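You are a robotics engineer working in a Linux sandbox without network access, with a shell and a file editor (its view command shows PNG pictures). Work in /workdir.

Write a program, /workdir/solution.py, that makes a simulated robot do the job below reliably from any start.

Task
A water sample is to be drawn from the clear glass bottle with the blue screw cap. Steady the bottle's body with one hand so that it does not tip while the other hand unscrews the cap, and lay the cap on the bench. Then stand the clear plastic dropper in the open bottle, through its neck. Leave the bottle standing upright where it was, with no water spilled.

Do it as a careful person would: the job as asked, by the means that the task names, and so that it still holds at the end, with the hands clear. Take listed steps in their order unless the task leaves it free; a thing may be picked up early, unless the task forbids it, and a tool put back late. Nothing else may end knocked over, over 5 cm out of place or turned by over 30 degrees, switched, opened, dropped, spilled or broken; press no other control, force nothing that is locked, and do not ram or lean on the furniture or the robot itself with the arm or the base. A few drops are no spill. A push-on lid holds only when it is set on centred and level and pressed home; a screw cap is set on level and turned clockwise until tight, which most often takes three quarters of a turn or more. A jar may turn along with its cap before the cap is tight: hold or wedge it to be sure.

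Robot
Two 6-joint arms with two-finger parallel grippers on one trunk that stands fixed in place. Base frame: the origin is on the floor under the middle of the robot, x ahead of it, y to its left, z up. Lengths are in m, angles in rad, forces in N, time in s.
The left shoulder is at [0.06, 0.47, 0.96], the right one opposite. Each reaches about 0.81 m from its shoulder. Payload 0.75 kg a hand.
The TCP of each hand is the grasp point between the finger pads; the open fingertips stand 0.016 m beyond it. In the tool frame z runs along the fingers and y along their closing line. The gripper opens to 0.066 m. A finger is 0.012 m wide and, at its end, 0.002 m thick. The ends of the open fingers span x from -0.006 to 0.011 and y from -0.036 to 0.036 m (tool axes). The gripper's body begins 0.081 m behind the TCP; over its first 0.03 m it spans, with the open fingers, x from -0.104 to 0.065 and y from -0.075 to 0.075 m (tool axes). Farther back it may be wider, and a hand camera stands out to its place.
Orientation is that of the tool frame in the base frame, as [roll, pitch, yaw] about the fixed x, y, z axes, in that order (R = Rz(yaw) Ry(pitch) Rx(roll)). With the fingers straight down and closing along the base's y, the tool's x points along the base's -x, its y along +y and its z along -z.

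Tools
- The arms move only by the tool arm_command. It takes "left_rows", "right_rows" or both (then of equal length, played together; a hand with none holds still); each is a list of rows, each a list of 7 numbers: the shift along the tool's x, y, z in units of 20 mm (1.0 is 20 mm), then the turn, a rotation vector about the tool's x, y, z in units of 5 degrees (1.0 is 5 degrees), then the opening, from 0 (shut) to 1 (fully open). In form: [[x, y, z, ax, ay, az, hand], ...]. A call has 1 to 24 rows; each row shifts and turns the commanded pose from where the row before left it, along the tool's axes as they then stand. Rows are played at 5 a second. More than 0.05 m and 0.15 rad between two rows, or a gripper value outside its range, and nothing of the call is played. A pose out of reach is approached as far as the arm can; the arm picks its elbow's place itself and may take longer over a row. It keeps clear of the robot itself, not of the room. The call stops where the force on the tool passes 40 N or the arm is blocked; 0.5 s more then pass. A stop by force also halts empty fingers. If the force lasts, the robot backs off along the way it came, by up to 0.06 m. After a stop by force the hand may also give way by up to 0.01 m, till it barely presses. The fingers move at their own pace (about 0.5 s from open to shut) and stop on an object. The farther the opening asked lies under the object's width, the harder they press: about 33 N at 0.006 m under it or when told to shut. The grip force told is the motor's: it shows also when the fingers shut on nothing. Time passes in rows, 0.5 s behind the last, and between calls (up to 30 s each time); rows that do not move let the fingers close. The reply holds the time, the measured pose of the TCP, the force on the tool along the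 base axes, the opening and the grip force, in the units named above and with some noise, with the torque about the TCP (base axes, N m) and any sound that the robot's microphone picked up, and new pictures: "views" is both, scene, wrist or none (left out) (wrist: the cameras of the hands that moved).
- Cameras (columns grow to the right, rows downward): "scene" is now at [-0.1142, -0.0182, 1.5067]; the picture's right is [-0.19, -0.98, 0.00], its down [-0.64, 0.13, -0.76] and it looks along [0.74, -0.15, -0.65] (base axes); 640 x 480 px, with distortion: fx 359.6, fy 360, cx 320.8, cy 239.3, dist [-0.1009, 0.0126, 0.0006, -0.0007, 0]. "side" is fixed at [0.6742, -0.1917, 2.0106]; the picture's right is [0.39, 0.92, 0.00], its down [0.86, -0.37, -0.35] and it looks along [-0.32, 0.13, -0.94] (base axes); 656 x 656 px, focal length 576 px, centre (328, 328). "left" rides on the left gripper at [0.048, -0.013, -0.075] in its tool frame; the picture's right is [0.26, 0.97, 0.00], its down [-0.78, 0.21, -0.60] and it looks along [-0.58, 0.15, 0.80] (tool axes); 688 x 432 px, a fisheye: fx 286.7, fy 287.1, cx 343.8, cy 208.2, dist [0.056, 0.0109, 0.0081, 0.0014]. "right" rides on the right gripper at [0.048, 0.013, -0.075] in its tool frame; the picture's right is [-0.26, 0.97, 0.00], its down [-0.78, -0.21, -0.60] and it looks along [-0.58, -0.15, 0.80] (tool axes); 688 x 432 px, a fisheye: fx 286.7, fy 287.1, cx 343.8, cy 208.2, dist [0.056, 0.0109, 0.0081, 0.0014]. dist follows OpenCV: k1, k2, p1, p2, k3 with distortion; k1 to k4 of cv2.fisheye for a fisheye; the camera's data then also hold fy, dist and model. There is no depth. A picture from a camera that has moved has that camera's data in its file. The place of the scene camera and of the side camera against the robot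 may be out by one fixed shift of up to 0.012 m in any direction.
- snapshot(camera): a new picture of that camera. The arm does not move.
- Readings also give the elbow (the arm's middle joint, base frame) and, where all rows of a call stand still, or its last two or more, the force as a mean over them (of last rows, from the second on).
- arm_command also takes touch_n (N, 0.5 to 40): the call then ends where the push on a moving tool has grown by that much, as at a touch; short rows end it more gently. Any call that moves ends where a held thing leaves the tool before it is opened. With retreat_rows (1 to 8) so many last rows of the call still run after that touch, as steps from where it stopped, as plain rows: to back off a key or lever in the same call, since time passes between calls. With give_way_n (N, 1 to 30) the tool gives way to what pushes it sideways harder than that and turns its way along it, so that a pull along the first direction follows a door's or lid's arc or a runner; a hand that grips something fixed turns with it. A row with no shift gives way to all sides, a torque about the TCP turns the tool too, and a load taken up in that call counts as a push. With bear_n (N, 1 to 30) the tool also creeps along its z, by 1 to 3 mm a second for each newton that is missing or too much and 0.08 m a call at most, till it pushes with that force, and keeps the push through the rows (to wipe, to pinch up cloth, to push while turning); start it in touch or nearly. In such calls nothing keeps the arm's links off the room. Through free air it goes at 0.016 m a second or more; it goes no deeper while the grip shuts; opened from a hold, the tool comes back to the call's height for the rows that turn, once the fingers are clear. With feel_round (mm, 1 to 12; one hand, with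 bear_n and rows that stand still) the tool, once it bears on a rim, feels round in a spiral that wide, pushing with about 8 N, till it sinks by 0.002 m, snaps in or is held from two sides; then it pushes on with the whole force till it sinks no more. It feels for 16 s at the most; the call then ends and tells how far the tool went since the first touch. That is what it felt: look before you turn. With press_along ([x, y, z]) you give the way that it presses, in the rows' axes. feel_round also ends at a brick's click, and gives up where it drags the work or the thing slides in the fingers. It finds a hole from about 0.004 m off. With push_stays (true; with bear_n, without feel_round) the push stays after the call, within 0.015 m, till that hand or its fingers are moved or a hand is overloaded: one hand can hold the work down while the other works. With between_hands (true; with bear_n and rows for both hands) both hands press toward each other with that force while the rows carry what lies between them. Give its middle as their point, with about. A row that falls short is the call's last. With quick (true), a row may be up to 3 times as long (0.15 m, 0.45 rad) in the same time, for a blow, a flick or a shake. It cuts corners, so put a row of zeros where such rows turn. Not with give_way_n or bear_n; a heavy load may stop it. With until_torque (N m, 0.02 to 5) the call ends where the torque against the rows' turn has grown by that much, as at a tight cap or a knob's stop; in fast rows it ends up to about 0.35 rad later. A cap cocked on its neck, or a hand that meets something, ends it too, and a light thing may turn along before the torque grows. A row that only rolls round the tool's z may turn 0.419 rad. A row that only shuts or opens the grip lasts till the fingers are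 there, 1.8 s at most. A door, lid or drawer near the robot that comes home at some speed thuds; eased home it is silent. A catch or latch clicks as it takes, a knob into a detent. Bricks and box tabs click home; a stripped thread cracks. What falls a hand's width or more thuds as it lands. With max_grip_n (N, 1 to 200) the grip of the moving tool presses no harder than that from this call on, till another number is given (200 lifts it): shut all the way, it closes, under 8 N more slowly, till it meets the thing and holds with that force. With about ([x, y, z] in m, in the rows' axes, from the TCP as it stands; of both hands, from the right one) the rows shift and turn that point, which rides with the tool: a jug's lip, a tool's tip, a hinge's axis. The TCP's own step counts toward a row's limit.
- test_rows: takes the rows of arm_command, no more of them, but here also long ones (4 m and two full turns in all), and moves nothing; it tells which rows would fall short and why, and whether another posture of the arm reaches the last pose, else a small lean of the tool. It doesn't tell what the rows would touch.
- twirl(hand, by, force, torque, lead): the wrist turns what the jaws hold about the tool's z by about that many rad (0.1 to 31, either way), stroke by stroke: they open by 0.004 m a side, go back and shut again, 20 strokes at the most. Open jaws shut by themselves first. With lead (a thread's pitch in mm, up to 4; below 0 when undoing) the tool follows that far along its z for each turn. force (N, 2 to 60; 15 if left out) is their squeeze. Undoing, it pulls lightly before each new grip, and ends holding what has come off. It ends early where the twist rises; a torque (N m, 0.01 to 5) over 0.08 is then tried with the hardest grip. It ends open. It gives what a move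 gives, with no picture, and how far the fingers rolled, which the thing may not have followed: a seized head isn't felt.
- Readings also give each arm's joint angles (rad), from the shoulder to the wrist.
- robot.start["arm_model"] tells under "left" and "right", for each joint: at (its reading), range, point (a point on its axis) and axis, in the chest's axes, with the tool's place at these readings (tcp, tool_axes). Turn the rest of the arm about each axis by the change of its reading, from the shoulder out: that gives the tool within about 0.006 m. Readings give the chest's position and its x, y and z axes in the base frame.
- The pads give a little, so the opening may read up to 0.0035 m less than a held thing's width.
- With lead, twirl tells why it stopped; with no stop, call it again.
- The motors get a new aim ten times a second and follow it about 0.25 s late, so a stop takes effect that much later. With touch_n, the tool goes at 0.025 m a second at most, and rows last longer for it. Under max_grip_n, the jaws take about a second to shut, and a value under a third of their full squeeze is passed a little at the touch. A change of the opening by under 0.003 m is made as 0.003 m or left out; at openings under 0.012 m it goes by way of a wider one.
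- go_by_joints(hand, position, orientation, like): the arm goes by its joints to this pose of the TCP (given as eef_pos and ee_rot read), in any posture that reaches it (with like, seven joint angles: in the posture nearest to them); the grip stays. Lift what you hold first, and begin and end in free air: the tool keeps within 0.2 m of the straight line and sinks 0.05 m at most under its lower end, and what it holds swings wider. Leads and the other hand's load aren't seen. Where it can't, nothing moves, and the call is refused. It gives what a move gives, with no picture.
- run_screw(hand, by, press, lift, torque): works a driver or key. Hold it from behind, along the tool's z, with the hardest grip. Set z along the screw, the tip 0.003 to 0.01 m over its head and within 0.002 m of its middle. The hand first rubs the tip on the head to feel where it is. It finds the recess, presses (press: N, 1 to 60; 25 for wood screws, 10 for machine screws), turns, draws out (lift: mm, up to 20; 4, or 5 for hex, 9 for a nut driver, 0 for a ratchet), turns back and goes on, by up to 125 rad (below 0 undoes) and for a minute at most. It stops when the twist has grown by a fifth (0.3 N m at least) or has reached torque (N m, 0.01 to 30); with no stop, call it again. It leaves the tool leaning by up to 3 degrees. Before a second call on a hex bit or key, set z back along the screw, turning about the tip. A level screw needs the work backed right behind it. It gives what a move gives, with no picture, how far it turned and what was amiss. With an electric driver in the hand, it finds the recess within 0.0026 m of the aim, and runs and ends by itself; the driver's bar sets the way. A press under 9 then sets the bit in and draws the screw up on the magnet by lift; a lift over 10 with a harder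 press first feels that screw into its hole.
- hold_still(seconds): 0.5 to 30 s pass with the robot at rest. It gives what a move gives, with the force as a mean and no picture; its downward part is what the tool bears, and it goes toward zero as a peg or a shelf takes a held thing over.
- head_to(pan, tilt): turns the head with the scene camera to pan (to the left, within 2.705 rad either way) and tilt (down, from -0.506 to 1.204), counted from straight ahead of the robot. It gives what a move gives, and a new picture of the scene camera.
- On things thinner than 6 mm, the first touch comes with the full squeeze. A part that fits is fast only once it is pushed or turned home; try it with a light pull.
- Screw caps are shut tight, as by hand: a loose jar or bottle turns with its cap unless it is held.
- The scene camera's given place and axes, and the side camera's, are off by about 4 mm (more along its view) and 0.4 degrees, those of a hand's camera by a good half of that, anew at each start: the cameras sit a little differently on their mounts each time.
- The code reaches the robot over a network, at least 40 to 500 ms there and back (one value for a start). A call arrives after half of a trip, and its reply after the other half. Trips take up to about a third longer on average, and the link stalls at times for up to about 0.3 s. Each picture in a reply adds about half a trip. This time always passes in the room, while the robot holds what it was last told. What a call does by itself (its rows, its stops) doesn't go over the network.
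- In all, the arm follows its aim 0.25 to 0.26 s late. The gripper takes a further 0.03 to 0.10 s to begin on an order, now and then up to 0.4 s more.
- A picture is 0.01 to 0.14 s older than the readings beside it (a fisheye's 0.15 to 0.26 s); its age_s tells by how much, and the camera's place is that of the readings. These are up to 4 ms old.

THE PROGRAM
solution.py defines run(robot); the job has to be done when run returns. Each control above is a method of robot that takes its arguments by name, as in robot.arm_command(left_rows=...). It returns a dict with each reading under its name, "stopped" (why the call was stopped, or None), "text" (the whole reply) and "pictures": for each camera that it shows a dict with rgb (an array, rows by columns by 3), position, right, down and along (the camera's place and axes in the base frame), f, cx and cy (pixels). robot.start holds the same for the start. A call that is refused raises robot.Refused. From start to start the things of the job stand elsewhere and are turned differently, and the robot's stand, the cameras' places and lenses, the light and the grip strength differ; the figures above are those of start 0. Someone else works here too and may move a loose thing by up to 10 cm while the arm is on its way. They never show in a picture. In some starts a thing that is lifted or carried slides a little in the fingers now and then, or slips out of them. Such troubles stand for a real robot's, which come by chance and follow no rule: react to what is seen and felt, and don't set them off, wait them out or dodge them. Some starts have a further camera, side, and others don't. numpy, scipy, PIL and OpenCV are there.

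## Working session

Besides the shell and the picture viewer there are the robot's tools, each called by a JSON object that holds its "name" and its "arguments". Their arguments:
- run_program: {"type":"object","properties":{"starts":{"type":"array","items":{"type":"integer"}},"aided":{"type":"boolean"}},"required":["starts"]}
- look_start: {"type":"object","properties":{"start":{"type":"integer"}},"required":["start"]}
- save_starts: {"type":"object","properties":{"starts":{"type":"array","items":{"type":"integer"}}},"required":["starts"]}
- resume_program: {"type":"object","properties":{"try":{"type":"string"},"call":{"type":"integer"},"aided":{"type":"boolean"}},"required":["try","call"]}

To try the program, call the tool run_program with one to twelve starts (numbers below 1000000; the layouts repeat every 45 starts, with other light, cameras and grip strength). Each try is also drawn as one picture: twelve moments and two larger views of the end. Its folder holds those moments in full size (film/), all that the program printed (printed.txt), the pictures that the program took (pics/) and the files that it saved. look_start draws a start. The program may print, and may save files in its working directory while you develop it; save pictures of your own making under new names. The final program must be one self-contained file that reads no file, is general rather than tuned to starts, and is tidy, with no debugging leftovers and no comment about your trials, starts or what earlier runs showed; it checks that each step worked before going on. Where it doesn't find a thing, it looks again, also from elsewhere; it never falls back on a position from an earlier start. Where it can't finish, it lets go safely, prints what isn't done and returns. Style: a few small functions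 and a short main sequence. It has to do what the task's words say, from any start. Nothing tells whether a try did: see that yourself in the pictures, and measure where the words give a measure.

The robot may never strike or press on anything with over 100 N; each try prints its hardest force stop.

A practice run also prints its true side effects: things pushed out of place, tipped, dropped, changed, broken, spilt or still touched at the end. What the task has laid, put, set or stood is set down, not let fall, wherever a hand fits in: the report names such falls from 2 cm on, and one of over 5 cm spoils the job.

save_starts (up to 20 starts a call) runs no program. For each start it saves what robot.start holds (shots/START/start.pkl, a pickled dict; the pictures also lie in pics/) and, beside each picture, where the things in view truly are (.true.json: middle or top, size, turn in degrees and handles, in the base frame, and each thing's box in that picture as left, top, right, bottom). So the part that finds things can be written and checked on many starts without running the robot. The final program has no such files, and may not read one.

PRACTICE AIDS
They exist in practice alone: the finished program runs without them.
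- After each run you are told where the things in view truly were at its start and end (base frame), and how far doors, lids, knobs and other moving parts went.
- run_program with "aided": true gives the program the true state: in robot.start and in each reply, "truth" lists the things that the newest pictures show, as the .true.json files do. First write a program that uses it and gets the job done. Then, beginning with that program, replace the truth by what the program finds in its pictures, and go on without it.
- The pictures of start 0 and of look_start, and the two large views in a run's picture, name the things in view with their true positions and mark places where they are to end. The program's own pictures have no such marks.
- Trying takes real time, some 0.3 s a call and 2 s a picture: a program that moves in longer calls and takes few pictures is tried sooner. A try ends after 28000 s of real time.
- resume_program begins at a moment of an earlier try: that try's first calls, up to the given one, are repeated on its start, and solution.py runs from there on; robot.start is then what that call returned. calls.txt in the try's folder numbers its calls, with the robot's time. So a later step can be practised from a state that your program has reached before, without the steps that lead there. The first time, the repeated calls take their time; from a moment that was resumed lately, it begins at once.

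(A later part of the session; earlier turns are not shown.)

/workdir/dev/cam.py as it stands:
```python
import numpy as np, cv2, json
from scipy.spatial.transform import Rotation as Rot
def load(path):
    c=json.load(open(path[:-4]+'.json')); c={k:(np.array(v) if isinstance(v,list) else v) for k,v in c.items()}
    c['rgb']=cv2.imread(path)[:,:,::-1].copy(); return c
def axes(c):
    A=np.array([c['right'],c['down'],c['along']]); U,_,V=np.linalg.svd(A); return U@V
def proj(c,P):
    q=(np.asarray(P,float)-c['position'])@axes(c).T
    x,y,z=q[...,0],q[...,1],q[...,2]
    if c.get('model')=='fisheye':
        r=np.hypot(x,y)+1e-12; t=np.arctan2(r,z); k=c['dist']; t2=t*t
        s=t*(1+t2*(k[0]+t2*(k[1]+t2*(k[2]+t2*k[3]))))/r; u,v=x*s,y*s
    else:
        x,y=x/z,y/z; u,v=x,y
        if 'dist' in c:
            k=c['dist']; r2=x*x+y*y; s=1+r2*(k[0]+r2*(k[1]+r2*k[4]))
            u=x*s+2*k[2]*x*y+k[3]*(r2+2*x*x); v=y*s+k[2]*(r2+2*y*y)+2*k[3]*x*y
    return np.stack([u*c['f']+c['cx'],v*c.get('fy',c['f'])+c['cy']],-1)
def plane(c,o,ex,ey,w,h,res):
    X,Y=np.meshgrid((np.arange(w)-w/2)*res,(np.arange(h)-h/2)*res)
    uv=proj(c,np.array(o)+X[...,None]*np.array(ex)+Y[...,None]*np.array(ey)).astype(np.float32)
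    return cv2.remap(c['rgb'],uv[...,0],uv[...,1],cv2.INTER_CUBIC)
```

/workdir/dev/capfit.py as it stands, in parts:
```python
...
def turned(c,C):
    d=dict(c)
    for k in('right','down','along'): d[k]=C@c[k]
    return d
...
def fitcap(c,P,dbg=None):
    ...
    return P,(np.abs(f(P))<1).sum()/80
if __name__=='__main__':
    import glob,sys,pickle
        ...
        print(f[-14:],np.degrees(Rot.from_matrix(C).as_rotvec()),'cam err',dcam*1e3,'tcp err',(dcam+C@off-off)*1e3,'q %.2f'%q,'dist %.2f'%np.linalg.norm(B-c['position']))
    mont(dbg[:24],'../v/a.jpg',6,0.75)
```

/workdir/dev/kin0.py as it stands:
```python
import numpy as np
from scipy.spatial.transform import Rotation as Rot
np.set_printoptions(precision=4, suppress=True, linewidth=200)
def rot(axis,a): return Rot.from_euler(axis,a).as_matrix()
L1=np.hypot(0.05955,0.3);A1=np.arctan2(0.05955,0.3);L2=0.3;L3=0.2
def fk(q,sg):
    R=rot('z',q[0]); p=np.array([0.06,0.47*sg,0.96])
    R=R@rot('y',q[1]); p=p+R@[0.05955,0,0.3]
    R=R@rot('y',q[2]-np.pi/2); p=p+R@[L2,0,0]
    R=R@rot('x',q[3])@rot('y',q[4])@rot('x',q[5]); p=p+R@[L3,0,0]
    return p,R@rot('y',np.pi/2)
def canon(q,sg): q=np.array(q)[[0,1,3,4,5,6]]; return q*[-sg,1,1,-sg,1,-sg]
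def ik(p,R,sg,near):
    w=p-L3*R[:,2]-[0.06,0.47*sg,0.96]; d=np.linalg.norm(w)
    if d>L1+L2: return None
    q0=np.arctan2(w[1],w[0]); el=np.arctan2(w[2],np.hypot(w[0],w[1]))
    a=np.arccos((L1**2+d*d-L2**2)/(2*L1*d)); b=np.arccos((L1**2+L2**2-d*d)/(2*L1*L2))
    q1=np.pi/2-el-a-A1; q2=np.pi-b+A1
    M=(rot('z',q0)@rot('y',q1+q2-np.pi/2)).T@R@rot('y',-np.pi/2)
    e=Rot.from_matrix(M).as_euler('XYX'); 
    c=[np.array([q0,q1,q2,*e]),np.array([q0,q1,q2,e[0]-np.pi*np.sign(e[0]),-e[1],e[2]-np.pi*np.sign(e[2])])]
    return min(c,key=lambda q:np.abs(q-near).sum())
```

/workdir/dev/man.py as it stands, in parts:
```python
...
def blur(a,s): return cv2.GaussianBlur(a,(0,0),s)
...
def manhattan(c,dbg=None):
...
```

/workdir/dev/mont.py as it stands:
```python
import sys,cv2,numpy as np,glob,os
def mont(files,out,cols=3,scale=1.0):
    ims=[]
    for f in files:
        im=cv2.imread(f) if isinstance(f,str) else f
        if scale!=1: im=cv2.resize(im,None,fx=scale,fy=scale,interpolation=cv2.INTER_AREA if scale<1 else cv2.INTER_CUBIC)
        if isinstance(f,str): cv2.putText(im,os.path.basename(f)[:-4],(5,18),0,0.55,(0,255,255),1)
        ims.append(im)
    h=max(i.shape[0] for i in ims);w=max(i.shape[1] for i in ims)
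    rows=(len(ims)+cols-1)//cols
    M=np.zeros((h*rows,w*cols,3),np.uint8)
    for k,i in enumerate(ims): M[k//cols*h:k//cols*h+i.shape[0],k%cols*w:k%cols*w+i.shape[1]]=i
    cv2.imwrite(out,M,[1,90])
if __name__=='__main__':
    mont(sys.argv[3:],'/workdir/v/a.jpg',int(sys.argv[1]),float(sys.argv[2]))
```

View /workdir/v/a.jpg

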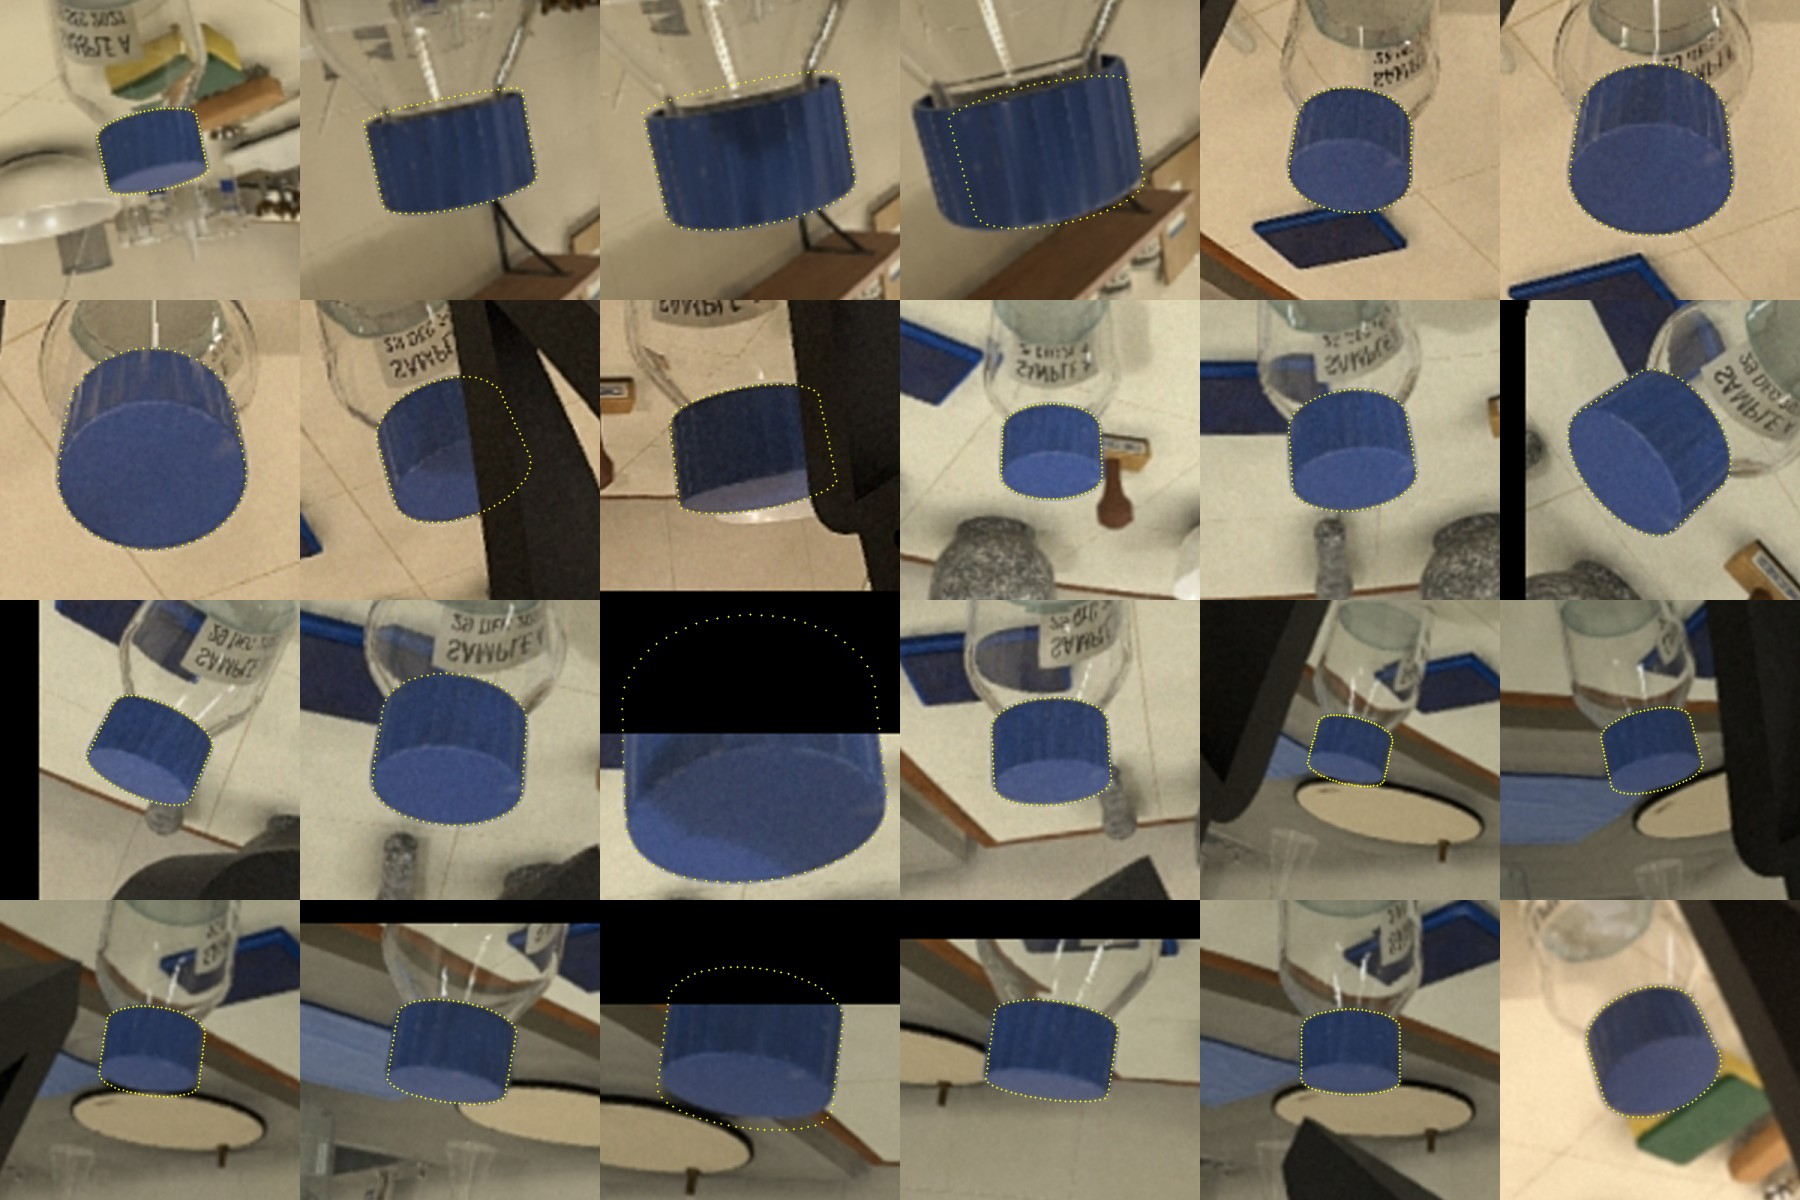

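```bash
cd /workdir/dev; cat > t3.py <<'E'
from kin0 import *
import pickle,sys
for run in ['005_start0','005_start3']:
  st,log=pickle.load(open(f'../runs/{run}/log.pkl','rb')); cmds=pickle.load(open(f'../runs/{run}/cmds.pkl','rb'))
  Q=[];O=[]
  for n,name,p,R in cmds:
    r=log[n-1][2]; sg=1 if name=='left' else -1
    q=canon(r[name+'_joint angles'],sg); q=ik(np.array(r[name+'_eef_pos']),Rot.from_euler('xyz',r[name+'_ee_rot']).as_matrix(),sg,q)
    Q.append(q);O.append(ik(p,R,sg,q)-q)
  Q=np.array(Q)*1e3;O=np.array(O)*1e3;dQ=np.diff(Q,axis=0,prepend=Q[:1])
  for a,b in [(4,28),(33,57),(66,90),(95,119)]:
    s=''
    for j in range(6):
      up=O[a:b,j][dQ[a:b,j]>5];dn=O[a:b,j][dQ[a:b,j]<-5]
      s+=' | c%5.1f f%5.1f'%((np.median(up)+np.median(dn))/2,(np.median(up)-np.median(dn))/2)
    print(run,cmds[a][1][0],s)
  for k in [0,1,2,3,30,31,32,59,60,61]: print(np.round(Q[k]).astype(int),np.sign(dQ[k]).astype(int),np.round(O[k]).astype(int),np.round(O[k+62]).astype(int))
E
python3 t3.py
```

```text
005_start0 l  | c  3.3 f  2.4 | c-23.2 f 20.3 | c  3.4 f  7.9 | c-10.0 f  1.2 | c -7.0 f  3.1 | c  0.7 f  3.3
005_start0 l  | c  1.5 f  3.2 | c-28.6 f 22.8 | c  5.1 f  7.9 | c -9.4 f  2.6 | c-13.2 f  4.6 | c -0.7 f  3.6
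005_start0 r  | c -4.1 f  3.5 | c-28.9 f 22.1 | c  6.7 f  8.3 | c 11.3 f  1.6 | c-10.7 f  4.2 | c  0.4 f  4.4
005_start0 r  | c -2.4 f  3.7 | c-27.8 f 21.7 | c  5.5 f  5.6 | c 13.0 f  1.8 | c-12.1 f  2.6 | c -3.2 f  4.2
[-702  167 1155    6 1822  -13] [0 0 0 0 0 0] [ 2  2 -3 -6 -2 13] [ -4   2 -10   4   5 -11]
[-799  517  694    6 1938  693] [-1  1 -1  1  1  1] [ -1   1 -12  -6   4   7] [  0   6 -20   4  12   1]
[-901  533  662    8 1956 -693] [-1  1 -1  1  1 -1] [  1 -15  20  -8 -15  -7] [ -1  -8  13  10 -11  -4]
[-1103   307  1051    16  1451    -8] [-1 -1  1  1 -1  1] [  3 -41   8 -16  -6   8] [ -7 -44  21  13 -21  -2]
[-807  271 1121   14 1111   -2] [ 1 -1  1  1 -1  1] [  7 -21  -4 -14  -7   2] [ -3 -29   9   5  -8  -1]
[-706  254 1343   14  506   -5] [ 1 -1  1 -1 -1 -1] [  6 -31  16 -14 -18   5] [  0 -35  12   1  -9   6]
[-895  506  993    3  489    6] [-1  1 -1 -1 -1  1] [ -5  -4  -4  -3 -10  -6] [ 0  0 -6 17 -8 -8]
[-1100   356  1277  1012   781 -1164] [-1 -1  1  1  1 -1] [  2 -49  21   7 -11 -14] [-10 -42  12  26   5 -19]
[-730  221 1261 -587 1009  821] [ 1 -1 -1 -1  1  1] [  4  -1  -7 -12   0   3] [ 0  3 -6  3 -4  7]
[ -14 -323 1591    1 1898   -6] [ 1 -1  1  1  1 -1] [ 11 -14  -6   0   3   4] [-22  -8   3  -3   0 -18]
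005_start3 l  | c  4.2 f  2.3 | c-22.8 f 15.7 | c  5.1 f  8.8 | c  nan f  nan | c -8.5 f  5.1 | c  3.1 f  2.7
005_start3 l  | c  2.4 f  2.4 | c-29.7 f 20.5 | c 12.6 f  5.1 | c-14.2 f  0.7 | c-16.0 f  2.7 | c  3.5 f  1.9
005_start3 r  | c -6.2 f  2.6 | c-24.8 f 22.5 | c  5.0 f 10.9 | c 11.3 f  1.8 | c-10.3 f  6.2 | c -1.6 f  3.5
005_start3 r  | c -4.5 f  2.5 | c-24.9 f 23.4 | c -0.1 f  7.4 | c 20.9 f  0.6 | c -8.7 f  5.0 | c-12.4 f  2.6
[-703  167 1164    6 1814  -11] [0 0 0 0 0 0] [  3   2 -13  -6   6  11] [ -4  12 -17   7   5  -9]
[-799  525  673    8 1950  697] [-1  1 -1  1  1  1] [-1 -7  9 -8 -8  3] [ -2  14 -34   7  20   1]
[-903  534  666   10 1953 -697] [-1  1 -1  1  1 -1] [  3 -16  15 -10 -12  -3] [ -3   7 -20   8  12  -6]
[-1107   305  1053    16  1452   -11] [-1 -1  1  1 -1  1] [  7 -39   6 -16  -7  11] [  0 -37   1   3  -4   2]
[-808  270 1105   12 1125   -3] [ 1 -1  1 -1 -1  1] [  8 -20  12 -12 -22   3] [ -5 -24   7   7 -17   0]
[-703  258 1337    6  509    2] [ 1 -1  1 -1 -1  1] [  3 -34  22  -6 -21  -2] [ -7 -29   7  21 -14 -13]
[-904  512  983   21  490  -12] [-1  1 -1  1 -1 -1] [  4  -9   6 -21 -11  12] [  1   4 -21   7   0   2]
[-1099   346  1290  1009   771 -1162] [-1 -1  1  1  1 -1] [  0 -39   8  10  -1 -16] [ -3 -40  11  20  -1 -14]
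[-729  221 1259 -585 1014  824] [ 1 -1 -1 -1  1  1] [  3  -1  -5 -14  -4   0] [-2 -1 -5  5 -5  4]
[ -10 -322 1589    0 1898  -10] [ 1 -1  1  1  1 -1] [  7 -13  -5   1   3   6] [-12  -1  -2   0   4  -5]
numpy/_core/fromnumeric.py:3860: RuntimeWarning: Mean of empty slice.
  return _methods._mean(a, axis=axis, dtype=dtype,
numpy/_core/_methods.py:144: RuntimeWarning: invalid value encountered in scalar divide
  ret = ret.dtype.type(ret / rcount)
```

```bash
cd /workdir/dev; cat > motion.py <<'E'
import numpy as np
import cv2
from scipy.ndimage import map_coordinates
from scipy.optimize import least_squares
from scipy.spatial.transform import Rotation

UP = np.array([0.0, 0.0, 1.0])
UPPER_ARM, ELBOW_KINK, FOREARM, HAND = np.hypot(0.05955, 0.3), np.arctan2(0.05955, 0.3), 0.3, 0.2
JOINT_LOW = np.array([-3.0, -1.7, 0.40, -2.97, -1.75, -2.97])
JOINT_HIGH = np.array([3.0, 1.15, 2.7, 2.97, 2.12, 2.97])
STICTION = np.array([2.5, 19.0, 7.0, 1.5, 3.5, 3.0]) * 1e-3
FULL_OPENING = 0.066


def rot(axis, angle):
    c, s = np.cos(angle), np.sin(angle)
    return np.array({"x": [[1, 0, 0], [0, c, -s], [0, s, c]],
                     "y": [[c, 0, s], [0, 1, 0], [-s, 0, c]],
                     "z": [[c, -s, 0], [s, c, 0], [0, 0, 1]]}[axis], float)


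def rotvec(matrix):
    return Rotation.from_matrix(matrix).as_rotvec()


def matrix(vector):
    return Rotation.from_rotvec(vector).as_matrix()


def level(azimuth):
    return np.array([np.cos(azimuth), np.sin(azimuth), 0.0])


def aim(azimuth, pitch, roll=0.0):
    return rot("z", azimuth) @ rot("y", pitch + np.pi / 2) @ rot("z", roll)


def at_height(point, z):
    return np.array([point[0], point[1], z])


class Arm:
    def __init__(self, rig, name):
        self.rig, self.name = rig, name
        self.side = 1 if name == "left" else -1
        self.shoulder = np.array(rig.state["chest position"]) + rig.state["arm_model"][name]["point"][1]
        self.twist, self.shift = np.eye(3), np.zeros(3)
        self.opening = 1.0
        self.command = self.read_pose()
        self.bias, self.slack = np.zeros(6), np.zeros(6)

    def reading(self, key):
        return self.rig.state[f"{self.name}_{key}"]

    def read_pose(self):
        return np.array(self.reading("eef_pos")), Rotation.from_euler("xyz", self.reading("ee_rot")).as_matrix()

    def pose(self):
        p, R = self.read_pose()
        return p + self.shift, self.twist @ R

    def joints(self):
        q = np.delete(self.reading("joint angles"), 2) * [-self.side, 1, 1, -self.side, 1, -self.side]
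        return self.refine(q, *self.read_pose())

    def forward(self, q):
        R = rot("z", q[0]) @ rot("y", q[1])
        p = self.shoulder + R @ [0.05955, 0, 0.3]
        R = R @ rot("y", q[2] - np.pi / 2)
        p = p + R[:, 0] * FOREARM
        R = R @ rot("x", q[3]) @ rot("y", q[4]) @ rot("x", q[5])
        return p + R[:, 0] * HAND, R @ rot("y", np.pi / 2)

    def refine(self, q, p, R):
        """Joints next to q for a pose next to its own; damped, so it stays calm with a straight wrist."""
        def miss(q):
            p1, R1 = self.forward(q)
            return np.r_[p - p1, 0.2 * rotvec(R @ R1.T)]
        for _ in range(2):
            e = miss(q)
            J = np.stack([(e - miss(q + 1e-5 * d)) / 1e-5 for d in np.eye(6)], 1)
            q = q + np.linalg.solve(J.T @ J + 1e-4 * np.eye(6), J.T @ e)
        return q

    def inverse(self, p, R):
        p, R = p - self.shift, self.twist.T @ R
        w = p - HAND * R[:, 2] - self.shoulder
        d = np.linalg.norm(w)
        if not 0.1 < d < UPPER_ARM + FOREARM:
            return []
        lift = np.arccos((UPPER_ARM ** 2 + d * d - FOREARM ** 2) / (2 * UPPER_ARM * d))
        bend = np.arccos((UPPER_ARM ** 2 + FOREARM ** 2 - d * d) / (2 * UPPER_ARM * FOREARM))
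        q = [np.arctan2(w[1], w[0]), np.arccos(w[2] / d) - lift - ELBOW_KINK, np.pi - bend + ELBOW_KINK]
        M = (rot("z", q[0]) @ rot("y", q[1] + q[2] - np.pi / 2)).T @ R @ rot("y", -np.pi / 2)
        both = [np.array([*q, np.arctan2(s * M[1, 0], -s * M[2, 0]), s * np.arccos(np.clip(M[0, 0], -1, 1)),
                          np.arctan2(s * M[0, 1], s * M[0, 2])]) for s in (1, -1)]
        return [q for q in both if np.all(q > JOINT_LOW) and np.all(q < JOINT_HIGH)]

    def line(self, p, R, step, q=None):
        q = self.joints() if q is None else q
        p0, R0 = self.forward(q)
        p, turn = p - self.shift, rotvec(R0.T @ self.twist.T @ R)
        n = int(max(np.linalg.norm(p - p0) / step, np.linalg.norm(turn) / (6 * step))) + 1
        path = []
        for s in np.arange(1, n + 1) / n:
            q = np.clip(self.refine(q, p0 + s * (p - p0), R0 @ matrix(s * turn)), JOINT_LOW - 0.05, JOINT_HIGH + 0.05)
            path.append(q)
        return path

    def rows_to(self, q):
        (p0, R0), (p, R) = self.command, self.forward(q)
        turn = rotvec(R0.T @ R)
        n = int(max(np.linalg.norm(p - p0) / 0.045, np.linalg.norm(turn) / 0.14)) + 1
        self.command, self.target = (p, R), q
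        return [[*map(float, (R0 @ matrix(turn * i / n)).T @ (p - p0) / n / 0.02),
                 *map(float, np.degrees(turn) / n / 5), self.opening] for i in range(n)]

    def play(self, rows, **options):
        for i in range(0, len(rows), 24):
            reply = self.rig.call("arm_command", **{self.name + "_rows": rows[i:i + 24]}, **options)
            if reply["stopped"]:
                print("STOP", reply["stopped"])
                self.resync()
                return False
        return True

    def resync(self):
        self.command, self.slack = self.read_pose(), -self.bias / STICTION
        self.slack = np.clip(self.slack, -1, 1)

    def follow(self, path, learn=True, **options):
        start = last = self.joints()
        rows = []
        for q in path:
            moving = np.abs(q - last) > 6e-4
            slack = np.where(moving, np.sign(q - last), self.slack)
            if np.max(np.abs(slack - self.slack) * STICTION) > 0.008 and q is path[0]:
                rows += self.rows_to(last + self.bias + STICTION * slack)
            self.slack, last = slack, np.where(moving, q, last)
            rows += self.rows_to(q + self.bias + STICTION * slack)
        if not self.play(rows + [[0.0] * 6 + [self.opening]], **options):
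            return False
        now = self.joints()
        offset = self.target - now
        if learn:
            slid = (np.abs(now - start) > 0.004) & (np.abs(self.slack) > 0.99)
            self.bias = np.where(slid, offset - STICTION * self.slack, np.clip(self.bias, offset - STICTION, offset + STICTION))
        self.slack = np.clip((offset - self.bias) / STICTION, -1, 1)
        return True

    def move(self, p, R, step=0.015, tolerance=0.0015, tries=5, **options):
        for k in range(tries):
            if not self.follow(self.line(p, R, step), **options):
                return False
            p1, R1 = self.pose()
            self.rig.note(self, p, R, k)
            if np.linalg.norm(p1 - p) < tolerance and np.linalg.norm(rotvec(R1 @ R.T)) < 6 * tolerance:
                break
        return True

    def grip(self, width, **options):
        self.opening = float(np.clip(width / FULL_OPENING, 0, 1))
        self.play([[0.0] * 6 + [self.opening]] * 3, **options)
        return self.reading("width")
E
cat > devrig.py <<'E'
import pickle
np.set_printoptions(precision=4, suppress=True, linewidth=220)
class Rig:
    def __init__(s,robot): s.robot=robot; s.state=dict(robot.start); s.n=0; s.log=[]
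    def call(s,f,**k):
        r=getattr(s.robot,f)(**k); s.n+=1; s.state.update(r); s.log.append((f,k,r)); return r
    def note(s,a,p=None,R=None,k=''):
        p1,R1=a.pose(); e='' if p is None else 'err %s %s'%(np.round((p1-p)*1e3,1),np.round(np.degrees(rotvec(R1@R.T)),1))
        print(f"[{s.n}] {a.name[0]} {k}",p1,e,'w',a.reading('width'),a.reading('finger_force'),'F',a.reading('contact_force'),'Tz',a.reading('wrist_torque')[2],'b',np.round(a.bias*1e3).astype(int))
    def truth(s,names=('lab bottle','cap'),cam='side'):
        r=s.call('snapshot',camera=cam); t={x['name']:x for x in r['truth']}
        print('    TRUE',*[f"{n} {t[n]['centre']} yaw {t[n].get('yaw')} tilt {t[n].get('tilt')};" for n in names if n in t])
        return t
    def save(s): pickle.dump((s.robot.start,s.log),open('log.pkl','wb'))
def look(a):
    c=a.rig.call('snapshot',camera=a.name)['pictures'][a.name]
    C,e=manhattan(c); a.twist=C; p=a.read_pose()[0]
    c=turned(c,C); c['position']=p+a.shift+C@(c['position']-p); print('    twist',np.round(np.degrees(rotvec(C)),1),int(e)); return c
def see_cap(a,B):
    P,q=fitcap(look(a),B); print('    cap',P,'d',np.round((P-B)*1e3,1),q); a.shift=a.shift+(B-P); return P
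E
python3 - <<'E'
import re
def strip(f):
    s=open(f).read(); s=s.split("if __name__")[0]; return re.sub(r'from (cam|man) import \*\n','',s)
open('vis0.py','w').write(strip('cam.py')+strip('man.py')+strip('capfit.py'))
E
cat > e3.py <<'E'
def run(robot):
    rig=Rig(robot); L=Arm(rig,'left'); R=Arm(rig,'right')
    try:
        t=rig.truth(); B=at_height(t['lab bottle']['centre'],1.039)
        az=np.arctan2(*(B-L.shoulder)[1::-1]); u=level(az); O=aim(az,0.32)
        L.move(at_height(B-0.16*u,1.12),O,0.025,tries=1)
        L.move(at_height(B-0.12*u,1.06),O,tries=1); see_cap(L,B)
        L.move(at_height(B-0.09*u,1.05),O); see_cap(L,B)
        L.move(at_height(B-0.07*u,0.98),O); look(L); 
        for d in (0.045,0.035,0.030,0.026,0.022,0.018):
            L.move(at_height(B-d*u,0.98),O,0.005,tries=1); rig.truth()
        rig.call('snapshot',camera='left')
        print('grip',L.grip(0)); rig.note(L); rig.truth()
        rig.call('hold_still',seconds=10); rig.note(L); rig.truth()
        t=rig.truth(); B=at_height(t['lab bottle']['centre'],1.039)
        az=np.arctan2(*(B-R.shoulder)[1::-1]); u=level(az); O=aim(az,np.pi/2)
        R.move(at_height(B-0.08*u,1.12),O,0.025,tries=1); see_cap(R,B)
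        R.move(at_height(B-0.02*u,1.085),O); see_cap(R,B)
        R.move(at_height(B,1.075),O); see_cap(R,B)
        R.move(at_height(B,1.046),O,0.005); rig.truth(); rig.call('snapshot',camera='scene'); rig.call('snapshot',camera='left')
        for i in range(3):
            r=rig.call('twirl',hand='right',by=-3.0,force=30,torque=2.0,lead=-3); print(r['text'].split('left_eef')[0],r['text'].split('tilt:')[-1],r['stopped']); rig.note(R); rig.note(L); rig.truth(); rig.call('snapshot',camera='left')
    finally: rig.save()
E
cat motion.py vis0.py devrig.py e3.py > ../solution.py
```

```text
(no output)
```

{"name": "run_program", "arguments": {"starts": [14], "aided": true}}

```text
start 14: the program ran to its end; ended at 83 s after 50 calls; force stops 1, the hardest at 40 N; side effects: lab bottle is still touched; picture: runs/006_start14/film.png
truly, at the start (base frame, m): lab bottle middle [0.43, -0.117, 0.978], turned -125.0 degrees; dropper middle [0.281, 0.016, 0.917], turned -71.0 degrees; bench scale tare button middle [0.534, 0.545, 0.929], slid to -0.0 (shut 0.0, open 0.002); nail brush middle [0.58, 0.33, 0.927], turned 0.0 degrees; cap middle [0.43, -0.117, 1.039], turned -125.0 degrees; sampling spoon middle [0.586, 0.424, 0.914], turned 5.0 degrees; bench scale middle [0.62, 0.6, 0.919], turned -90.0 degrees; sponge middle [0.57, 0.23, 0.926]
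truly, at the end (base frame, m): lab bottle middle [0.439, -0.128, 0.978], turned -114.0 degrees; dropper middle [0.281, 0.016, 0.917], turned -71.0 degrees; cap middle [0.439, -0.128, 1.04], turned 22.0 degrees; ink pad middle [0.69, -0.12, 0.916], turned -96.0 degrees; rubber stamp middle [0.73, 0.08, 0.948], turned -80.0 degrees; sponge middle [0.57, 0.23, 0.926]
truly, parts that move: bench scale tare button slides from 0 (shut) to 2 (open) mm: -0 at the start, -0 to -0 on the way, -0 at the end
1.0395] d [0.1 0.2 0.5] 0.6625
[35] r 0 [ 0.4381 -0.122   1.0424] err [ 0.1  1.  -3.6] [-0.2 -0.   0.3] w 0.066 0.1 F [24.2, 23.1, 10.8] Tz 0.0 b [ -3 -27   4  12  -4   1]
[36] r 1 [ 0.4381 -0.1232  1.0493] err [ 0.1 -0.2  3.3] [ 0.2 -0.3  0. ] w 0.066 0.0 F [-2.7, -3.0, -8.7] Tz -0.02 b [ -3 -23   8  13  -5   2]
[37] r 2 [ 0.4379 -0.1227  1.0426] err [-0.1  0.3 -3.4] [-0.2  0.5 -0.4] w 0.066 0.0 F [-20.2, -18.3, -12.0] Tz 0.02 b [ -3 -30   9   9  -8  -4]
[38] r 3 [ 0.4386 -0.1223  1.0455] err [ 0.6  0.7 -0.5] [-0.  -0.2  0. ] w 0.066 0.1 F [23.9, 22.2, 10.1] Tz -0.03 b [ -3 -31   9  12  -4  -4]
    TRUE lab bottle [0.438, -0.123, 0.978] yaw -121.0 tilt 0; cap [0.438, -0.123, 1.039] yaw -121.0 tilt 0;
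time: 53.9
  [0.04, 0.874]
stops so far: 1, the hardest at 40 N
stopped: the force on the tool passed its limit at 40 N (the readings are from after the stop); the commanded pose is now the measured one
fingers rolled: -0.646
strokes: 1 the force on the tool passed its limit at 40 N (the readings are from after the stop); the commanded pose is now the measured one
[42] r  [ 0.4422 -0.1281  1.0492]  w 0.0444 33.3 F [-7.0, -6.9, -6.4] Tz 0.08 b [ -3 -31   9  12  -4  -4]
[42] l  [ 0.4218 -0.1035  0.9828]  w 0.0627 29.8 F [0.9, 2.8, -0.5] Tz -0.1 b [  1 -18  -6   9  -8 -18]
    TRUE lab bottle [0.44, -0.128, 0.981] yaw -114.0 tilt 1; cap [0.44, -0.127, 1.042] yaw -67.0 tilt 1;
time: 80.4
  [0.04, 0.874]
stops so far: 1, the hardest at 40 N
stopped: the force on the tool changed by as much as was asked; the commanded pose is now the measured one
fingers rolled: -1.571
strokes: 2 the force on the tool changed by as much as was asked; the commanded pose is now the measured one
[45] r  [ 0.4387 -0.1284  1.0956]  w 0.066 0.1 F [-12.2, -10.3, -9.5] Tz -0.09 b [ -3 -31   9  12  -4  -4]
[45] l  [ 0.4206 -0.1037  0.9801]  w 0.0627 28.9 F [0.7, 1.2, 0.0] Tz -0.05 b [  1 -18  -6   9  -8 -18]
    TRUE lab bottle [0.439, -0.128, 0.978] yaw -114.0 tilt 1; cap [0.439, -0.128, 1.04] yaw 22.0 tilt 1;
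time: 83.1
  [0.04, 0.874]
stops so far: 1, the hardest at 40 N
fingers rolled: 0.0
strokes: 0
stopped: the jaws are shut, and hold nothing the jaws are shut, and hold nothing
[48] r  [ 0.4408 -0.127   1.0848]  w 0.0 25.5 F [5.8, 5.2, -2.5] Tz 0.05 b [ -3 -31   9  12  -4  -4]
[48] l  [ 0.4206 -0.1037  0.9801]  w 0.0627 28.6 F [-0.1, 0.8, -0.3] Tz -0.01 b [  1 -18  -6   9  -8 -18]
    TRUE lab bottle [0.439, -0.128, 0.978] yaw -114.0 tilt 1; cap [0.439, -0.128, 1.04] yaw 22.0 tilt 1;
```

```bash
cd /workdir; head -58 runs/006_start14/printed.txt | cut -c1-170; ls runs/006_start14/pics/*.png | xargs -n1 basename | tr '\n' ' '; cd runs/006_start14/pics; python3 ../../../dev/mont.py 3 0.8 $(ls *left.png | tail -5) $(ls *scene.png | tail -1) $(ls *right.png | tail -2) $(ls *side.png | tail -4 | head -1)
```

```text
    TRUE lab bottle [0.43, -0.117, 0.978] yaw -125.0 tilt 0; cap [0.43, -0.117, 1.039] yaw -125.0 tilt 0;
[2] l 0 [0.3454 0.0168 1.1081] err [  0.7  -1.6 -11.9] [1.8 0.4 0.3] w 0.066 0.1 F [-4.7, 10.9, -1.4] Tz 0.12 b [   3  -17   -1 -110  -13  102]
[3] l 0 [ 0.3707 -0.0135  1.0593] err [ 4.7  2.  -0.7] [ 0.1 -0.4  0.7] w 0.066 0.1 F [-7.1, 13.0, 0.0] Tz -0.05 b [ -2 -21   0 -14  -8   2]
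    twist [-3.   4.   1.8] 632
    cap [ 0.426  -0.1176  1.0362] d [-4.  -0.6 -2.8] 0.825
[5] l 0 [ 0.381  -0.0403  1.0498] err [-1.   0.5 -0.2] [ 0.  -0.1 -0.1] w 0.066 0.1 F [-9.3, 13.1, -2.6] Tz 0.07 b [ -1 -18  -5  -8  -4  -6]
    twist [-3.9  1.9  3. ] 1401
    cap [ 0.4341 -0.1205  1.043 ] d [ 4.1 -3.5  4. ] 0.7625
[7] l 0 [ 0.3938 -0.0578  0.9794] err [ 1.1 -0.  -0.6] [-0.   0.   0.4] w 0.066 0.0 F [-7.6, 11.6, 2.5] Tz 0.1 b [  0 -21  -3  27  -5 -37]
    twist [-4.2  3.7  2.7] 1818
[9] l 0 [ 0.406  -0.0781  0.9799] err [-0.   0.8 -0.1] [ 0.1  0.  -0.2] w 0.066 0.0 F [-7.4, 16.3, -0.4] Tz -0.06 b [ -2 -19  -6  -7  -6  -6]
    TRUE lab bottle [0.43, -0.117, 0.978] yaw -125.0 tilt 0; cap [0.43, -0.117, 1.039] yaw -125.0 tilt 0;
[11] l 0 [ 0.4116 -0.0872  0.9803] err [0.2 0.2 0.3] [ 0.1 -0.  -0.3] w 0.066 0.1 F [-9.8, 16.4, 0.0] Tz -0.03 b [ -4 -18  -4 -57 -10  40]
    TRUE lab bottle [0.43, -0.117, 0.978] yaw -125.0 tilt 0; cap [0.43, -0.117, 1.039] yaw -125.0 tilt 0;
[13] l 0 [ 0.4128 -0.0921  0.9798] err [-1.2 -0.5 -0.2] [-0.2  0.1  0.3] w 0.066 0.0 F [-8.9, 16.6, -0.5] Tz -0.04 b [  0 -18  -7  23  -6 -33]
    TRUE lab bottle [0.43, -0.117, 0.978] yaw -124.0 tilt 0; cap [0.43, -0.117, 1.039] yaw -124.0 tilt 0;
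[15] l 0 [ 0.4146 -0.097   0.9799] err [-1.6 -2.  -0.1] [-0.4 -0.  -0.2] w 0.066 0.1 F [-10.5, 16.5, 1.0] Tz -0.07 b [  3 -21  -5  -9   1   1]
    TRUE lab bottle [0.431, -0.118, 0.978] yaw -122.0 tilt 0; cap [0.431, -0.118, 1.039] yaw -122.0 tilt 0;
[17] l 0 [ 0.4183 -0.0978  0.9801] err [-0.   0.6  0.1] [ 0.1  0.1 -0.1] w 0.066 0.0 F [-10.5, 17.5, 1.4] Tz -0.1 b [  1 -19  -6 -47  -1  38]
    TRUE lab bottle [0.434, -0.119, 0.978] yaw -122.0 tilt 0; cap [0.434, -0.119, 1.039] yaw -122.0 tilt 0;
[19] l 0 [ 0.4215 -0.1008  0.9801] err [1.1 1.  0.1] [0.3 0.  0.2] w 0.066 0.1 F [-8.4, 18.2, 1.5] Tz -0.04 b [  1 -18  -6   9  -8 -18]
    TRUE lab bottle [0.437, -0.122, 0.978] yaw -121.0 tilt 0; cap [0.438, -0.122, 1.039] yaw -121.0 tilt 0;
grip 0.0653
[22] l  [ 0.4216 -0.1014  0.9803]  w 0.0653 30.6 F [-8.6, 13.3, 0.9] Tz -0.02 b [  1 -18  -6   9  -8 -18]
    TRUE lab bottle [0.438, -0.122, 0.978] yaw -121.0 tilt 0; cap [0.438, -0.122, 1.039] yaw -121.0 tilt 0;
[24] l  [ 0.4219 -0.1021  0.9802]  w 0.0653 30.5 F [-4.2, 7.8, 2.1] Tz 0.0 b [  1 -18  -6   9  -8 -18]
    TRUE lab bottle [0.438, -0.123, 0.978] yaw -121.0 tilt 0; cap [0.438, -0.123, 1.039] yaw -121.0 tilt 0;
    TRUE lab bottle [0.438, -0.123, 0.978] yaw -121.0 tilt 0; cap [0.438, -0.123, 1.039] yaw -121.0 tilt 0;
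[27] r 0 [ 0.3817 -0.1768  1.1124] err [ 2.6  0.3 -7.6] [-1.1  0.6 -0.1] w 0.066 0.0 F [-15.3, -15.0, -13.5] Tz -0.06 b [  1 -18   1   7  -4   0]
    twist [-0.8  0.6 -2.5] 375
    cap [ 0.4356 -0.1195  1.0369] d [-2.4  3.5 -2.1] 0.825
[29] r 0 [ 0.4219 -0.1355  1.0845] err [-1.4  1.  -0.5] [-0.3 -0.1  0.2] w 0.066 0.1 F [-18.7, -18.2, -12.3] Tz -0.01 b [ -5 -19   1  12  -4   0]
[30] r 1 [ 0.4247 -0.1363  1.0859] err [1.4 0.2 0.9] [ 0.1 -0.4  0.1] w 0.066 0.0 F [2.2, 2.8, -2.7] Tz -0.09 b [ -5 -21   8  16  -4   0]
[31] r 2 [ 0.4235 -0.1374  1.0843] err [ 0.2 -0.9 -0.7] [-0.1  0.3 -0.2] w 0.066 0.1 F [21.9, 19.7, 11.7] Tz 0.0 b [ -5 -23  10  13  -9  -2]
    twist [-0.9  1.5 -2.4] 340
    cap [ 0.4369 -0.1243  1.0398] d [-1.1 -1.3  0.8] 0.6125
[33] r 0 [ 0.4378 -0.1234  1.0752] err [-0.2 -0.4  0.2] [ 0.1  0.2 -0.1] w 0.066 0.1 F [-20.1, -20.6, -13.6] Tz 0.06 b [ -3 -25  13   9 -13  -2]
    twist [-0.9  1.  -2.2] 489
    cap [ 0.4381 -0.1228  1.0395] d [0.1 0.2 0.5] 0.6625
[35] r 0 [ 0.4381 -0.122   1.0424] err [ 0.1  1.  -3.6] [-0.2 -0.   0.3] w 0.066 0.1 F [24.2, 23.1, 10.8] Tz 0.0 b [ -3 -27   4  12  -4   1]
[36] r 1 [ 0.4381 -0.1232  1.0493] err [ 0.1 -0.2  3.3] [ 0.2 -0.3  0. ] w 0.066 0.0 F [-2.7, -3.0, -8.7] Tz -0.02 b [ -3 -23   8  13  -5   2]
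[37] r 2 [ 0.4379 -0.1227  1.0426] err [-0.1  0.3 -3.4] [-0.2  0.5 -0.4] w 0.066 0.0 F [-20.2, -18.3, -12.0] Tz 0.02 b [ -3 -30   9   9  -8  -4]
[38] r 3 [ 0.4386 -0.1223  1.0455] err [ 0.6  0.7 -0.5] [-0.  -0.2  0. ] w 0.066 0.1 F [23.9, 22.2, 10.1] Tz -0.03 b [ -3 -31   9  12  -4  -4]
    TRUE lab bottle [0.438, -0.123, 0.978] yaw -121.0 tilt 0; cap [0.438, -0.123, 1.039] yaw -121.0 tilt 0;
time: 53.9
  [0.04, 0.874]
stops so far: 1, the hardest at 40 N
stopped: the force on the tool passed its limit at 40 N (the readings are from after the stop); the commanded pose is now the measured one
fingers rolled: -0.646
strokes: 1 the force on the tool passed its limit at 40 N (the readings are from after the stop); the commanded pose is now the measured one
[42] r  [ 0.4422 -0.1281  1.0492]  w 0.0444 33.3 F [-7.0, -6.9, -6.4] Tz 0.08 b [ -3 -31   9  12  -4  -4]
[42] l  [ 0.4218 -0.1035  0.9828]  w 0.0627 29.8 F [0.9, 2.8, -0.5] Tz -0.1 b [  1 -18  -6   9  -8 -18]
    TRUE lab bottle [0.44, -0.128, 0.981] yaw -114.0 tilt 1; cap [0.44, -0.127, 1.042] yaw -67.0 tilt 1;
time: 80.4
  [0.04, 0.874]
stops so far: 1, the hardest at 40 N
stopped: the force on the tool changed by as much as was asked; the commanded pose is now the measured one
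fingers rolled: -1.571
000_left.png 000_right.png 000_scene.png 000_side.png 001_side.png 005_left.png 007_left.png 009_left.png 012_side.png 014_side.png 016_side.png 018_side.png 021_side.png 023_side.png 024_left.png 026_side.png 029_side.png 030_side.png 032_right.png 037_right.png 039_right.png 045_side.png 046_scene.png 047_left.png 050_side.png 051_left.png 054_side.png 055_left.png 057_side.png 058_left.png 
```

View /workdir/v/a.jpg

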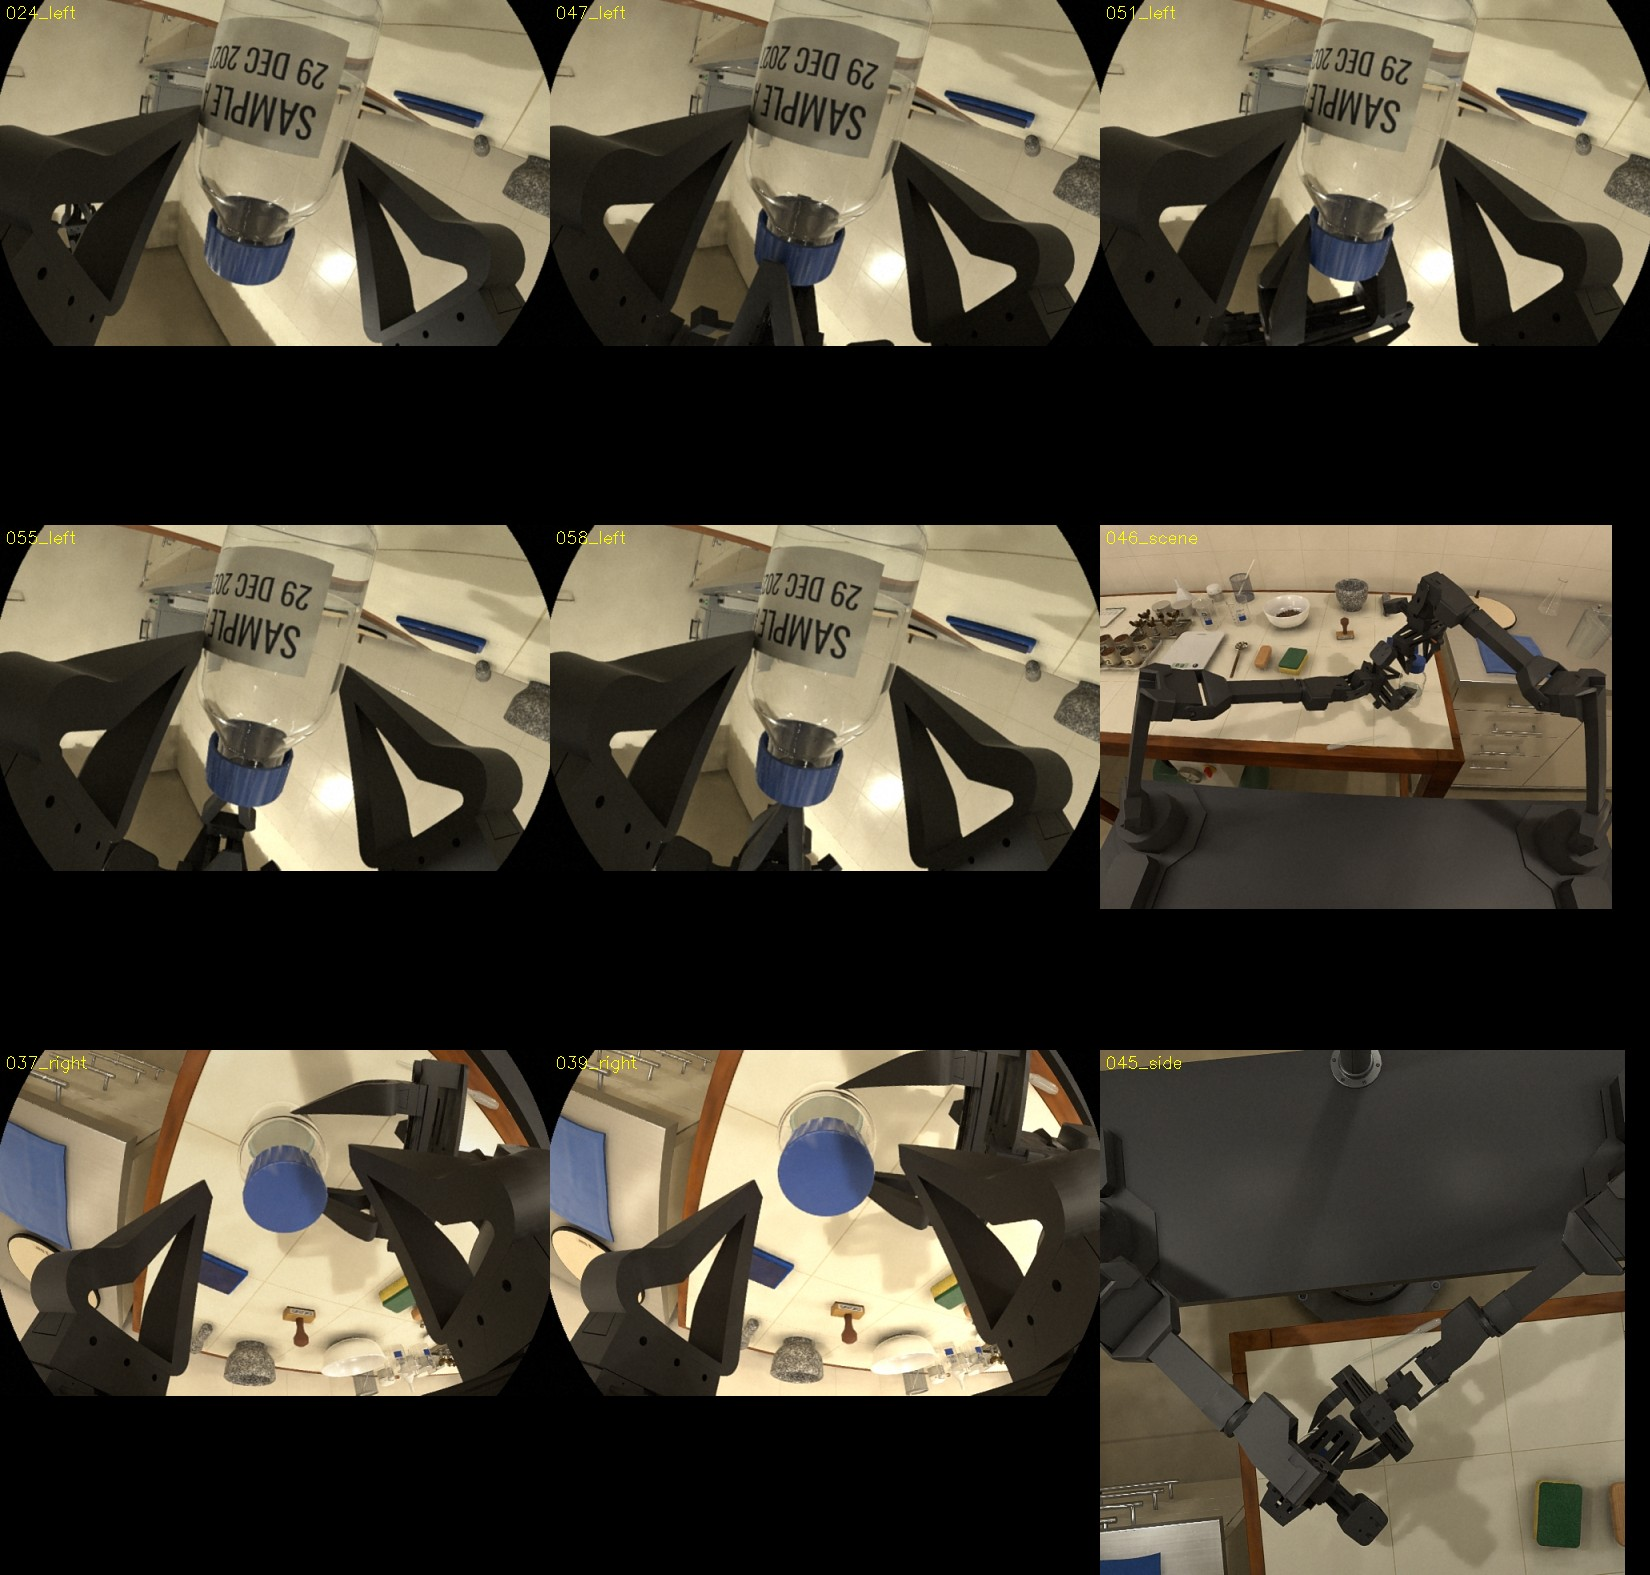

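```bash
cd /workdir/dev; cat > data.py <<'E'
import json,glob,pickle,numpy as np
def start(i):
    s=pickle.load(open(f'/workdir/shots/{i}/start.pkl','rb')); th={}
    for f in glob.glob(f'/workdir/shots/{i}/pics/*.true.json'):
        for t in json.load(open(f))['things']: th[t['name']]=t
    return s,th
E
cat > t4.py <<'E'
from vis0 import *
from data import *
from mont import mont
ims=[]
for i in [0,3,7,10,12,14,18,21,28,33,37,42]:
    s,th=start(i); c=s['pictures']['scene']; d=th['dropper']
    im=plane(c,[0.45,d['centre'][1],0.915],[0,-1,0],[-1,0,0],220,220,0.002).astype(np.float32)+8
    ch=np.log(im[...,2]/im[...,0]); ch=blur(ch,1.0); ch-=np.median(ch)
    ims.append(cv2.resize(np.hstack([np.clip(im[:,:,::-1]-8,0,255).astype(np.uint8),cv2.cvtColor(np.clip(100+ch*1000,0,255).astype(np.uint8),cv2.COLOR_GRAY2BGR)]),None,fx=1.4,fy=1.4))
    cv2.putText(ims[-1],str(i),(5,20),0,0.7,(0,0,255),2)
mont(ims,'../v/a.jpg',3)
E
python3 t4.py
```

```text
(no output)
```

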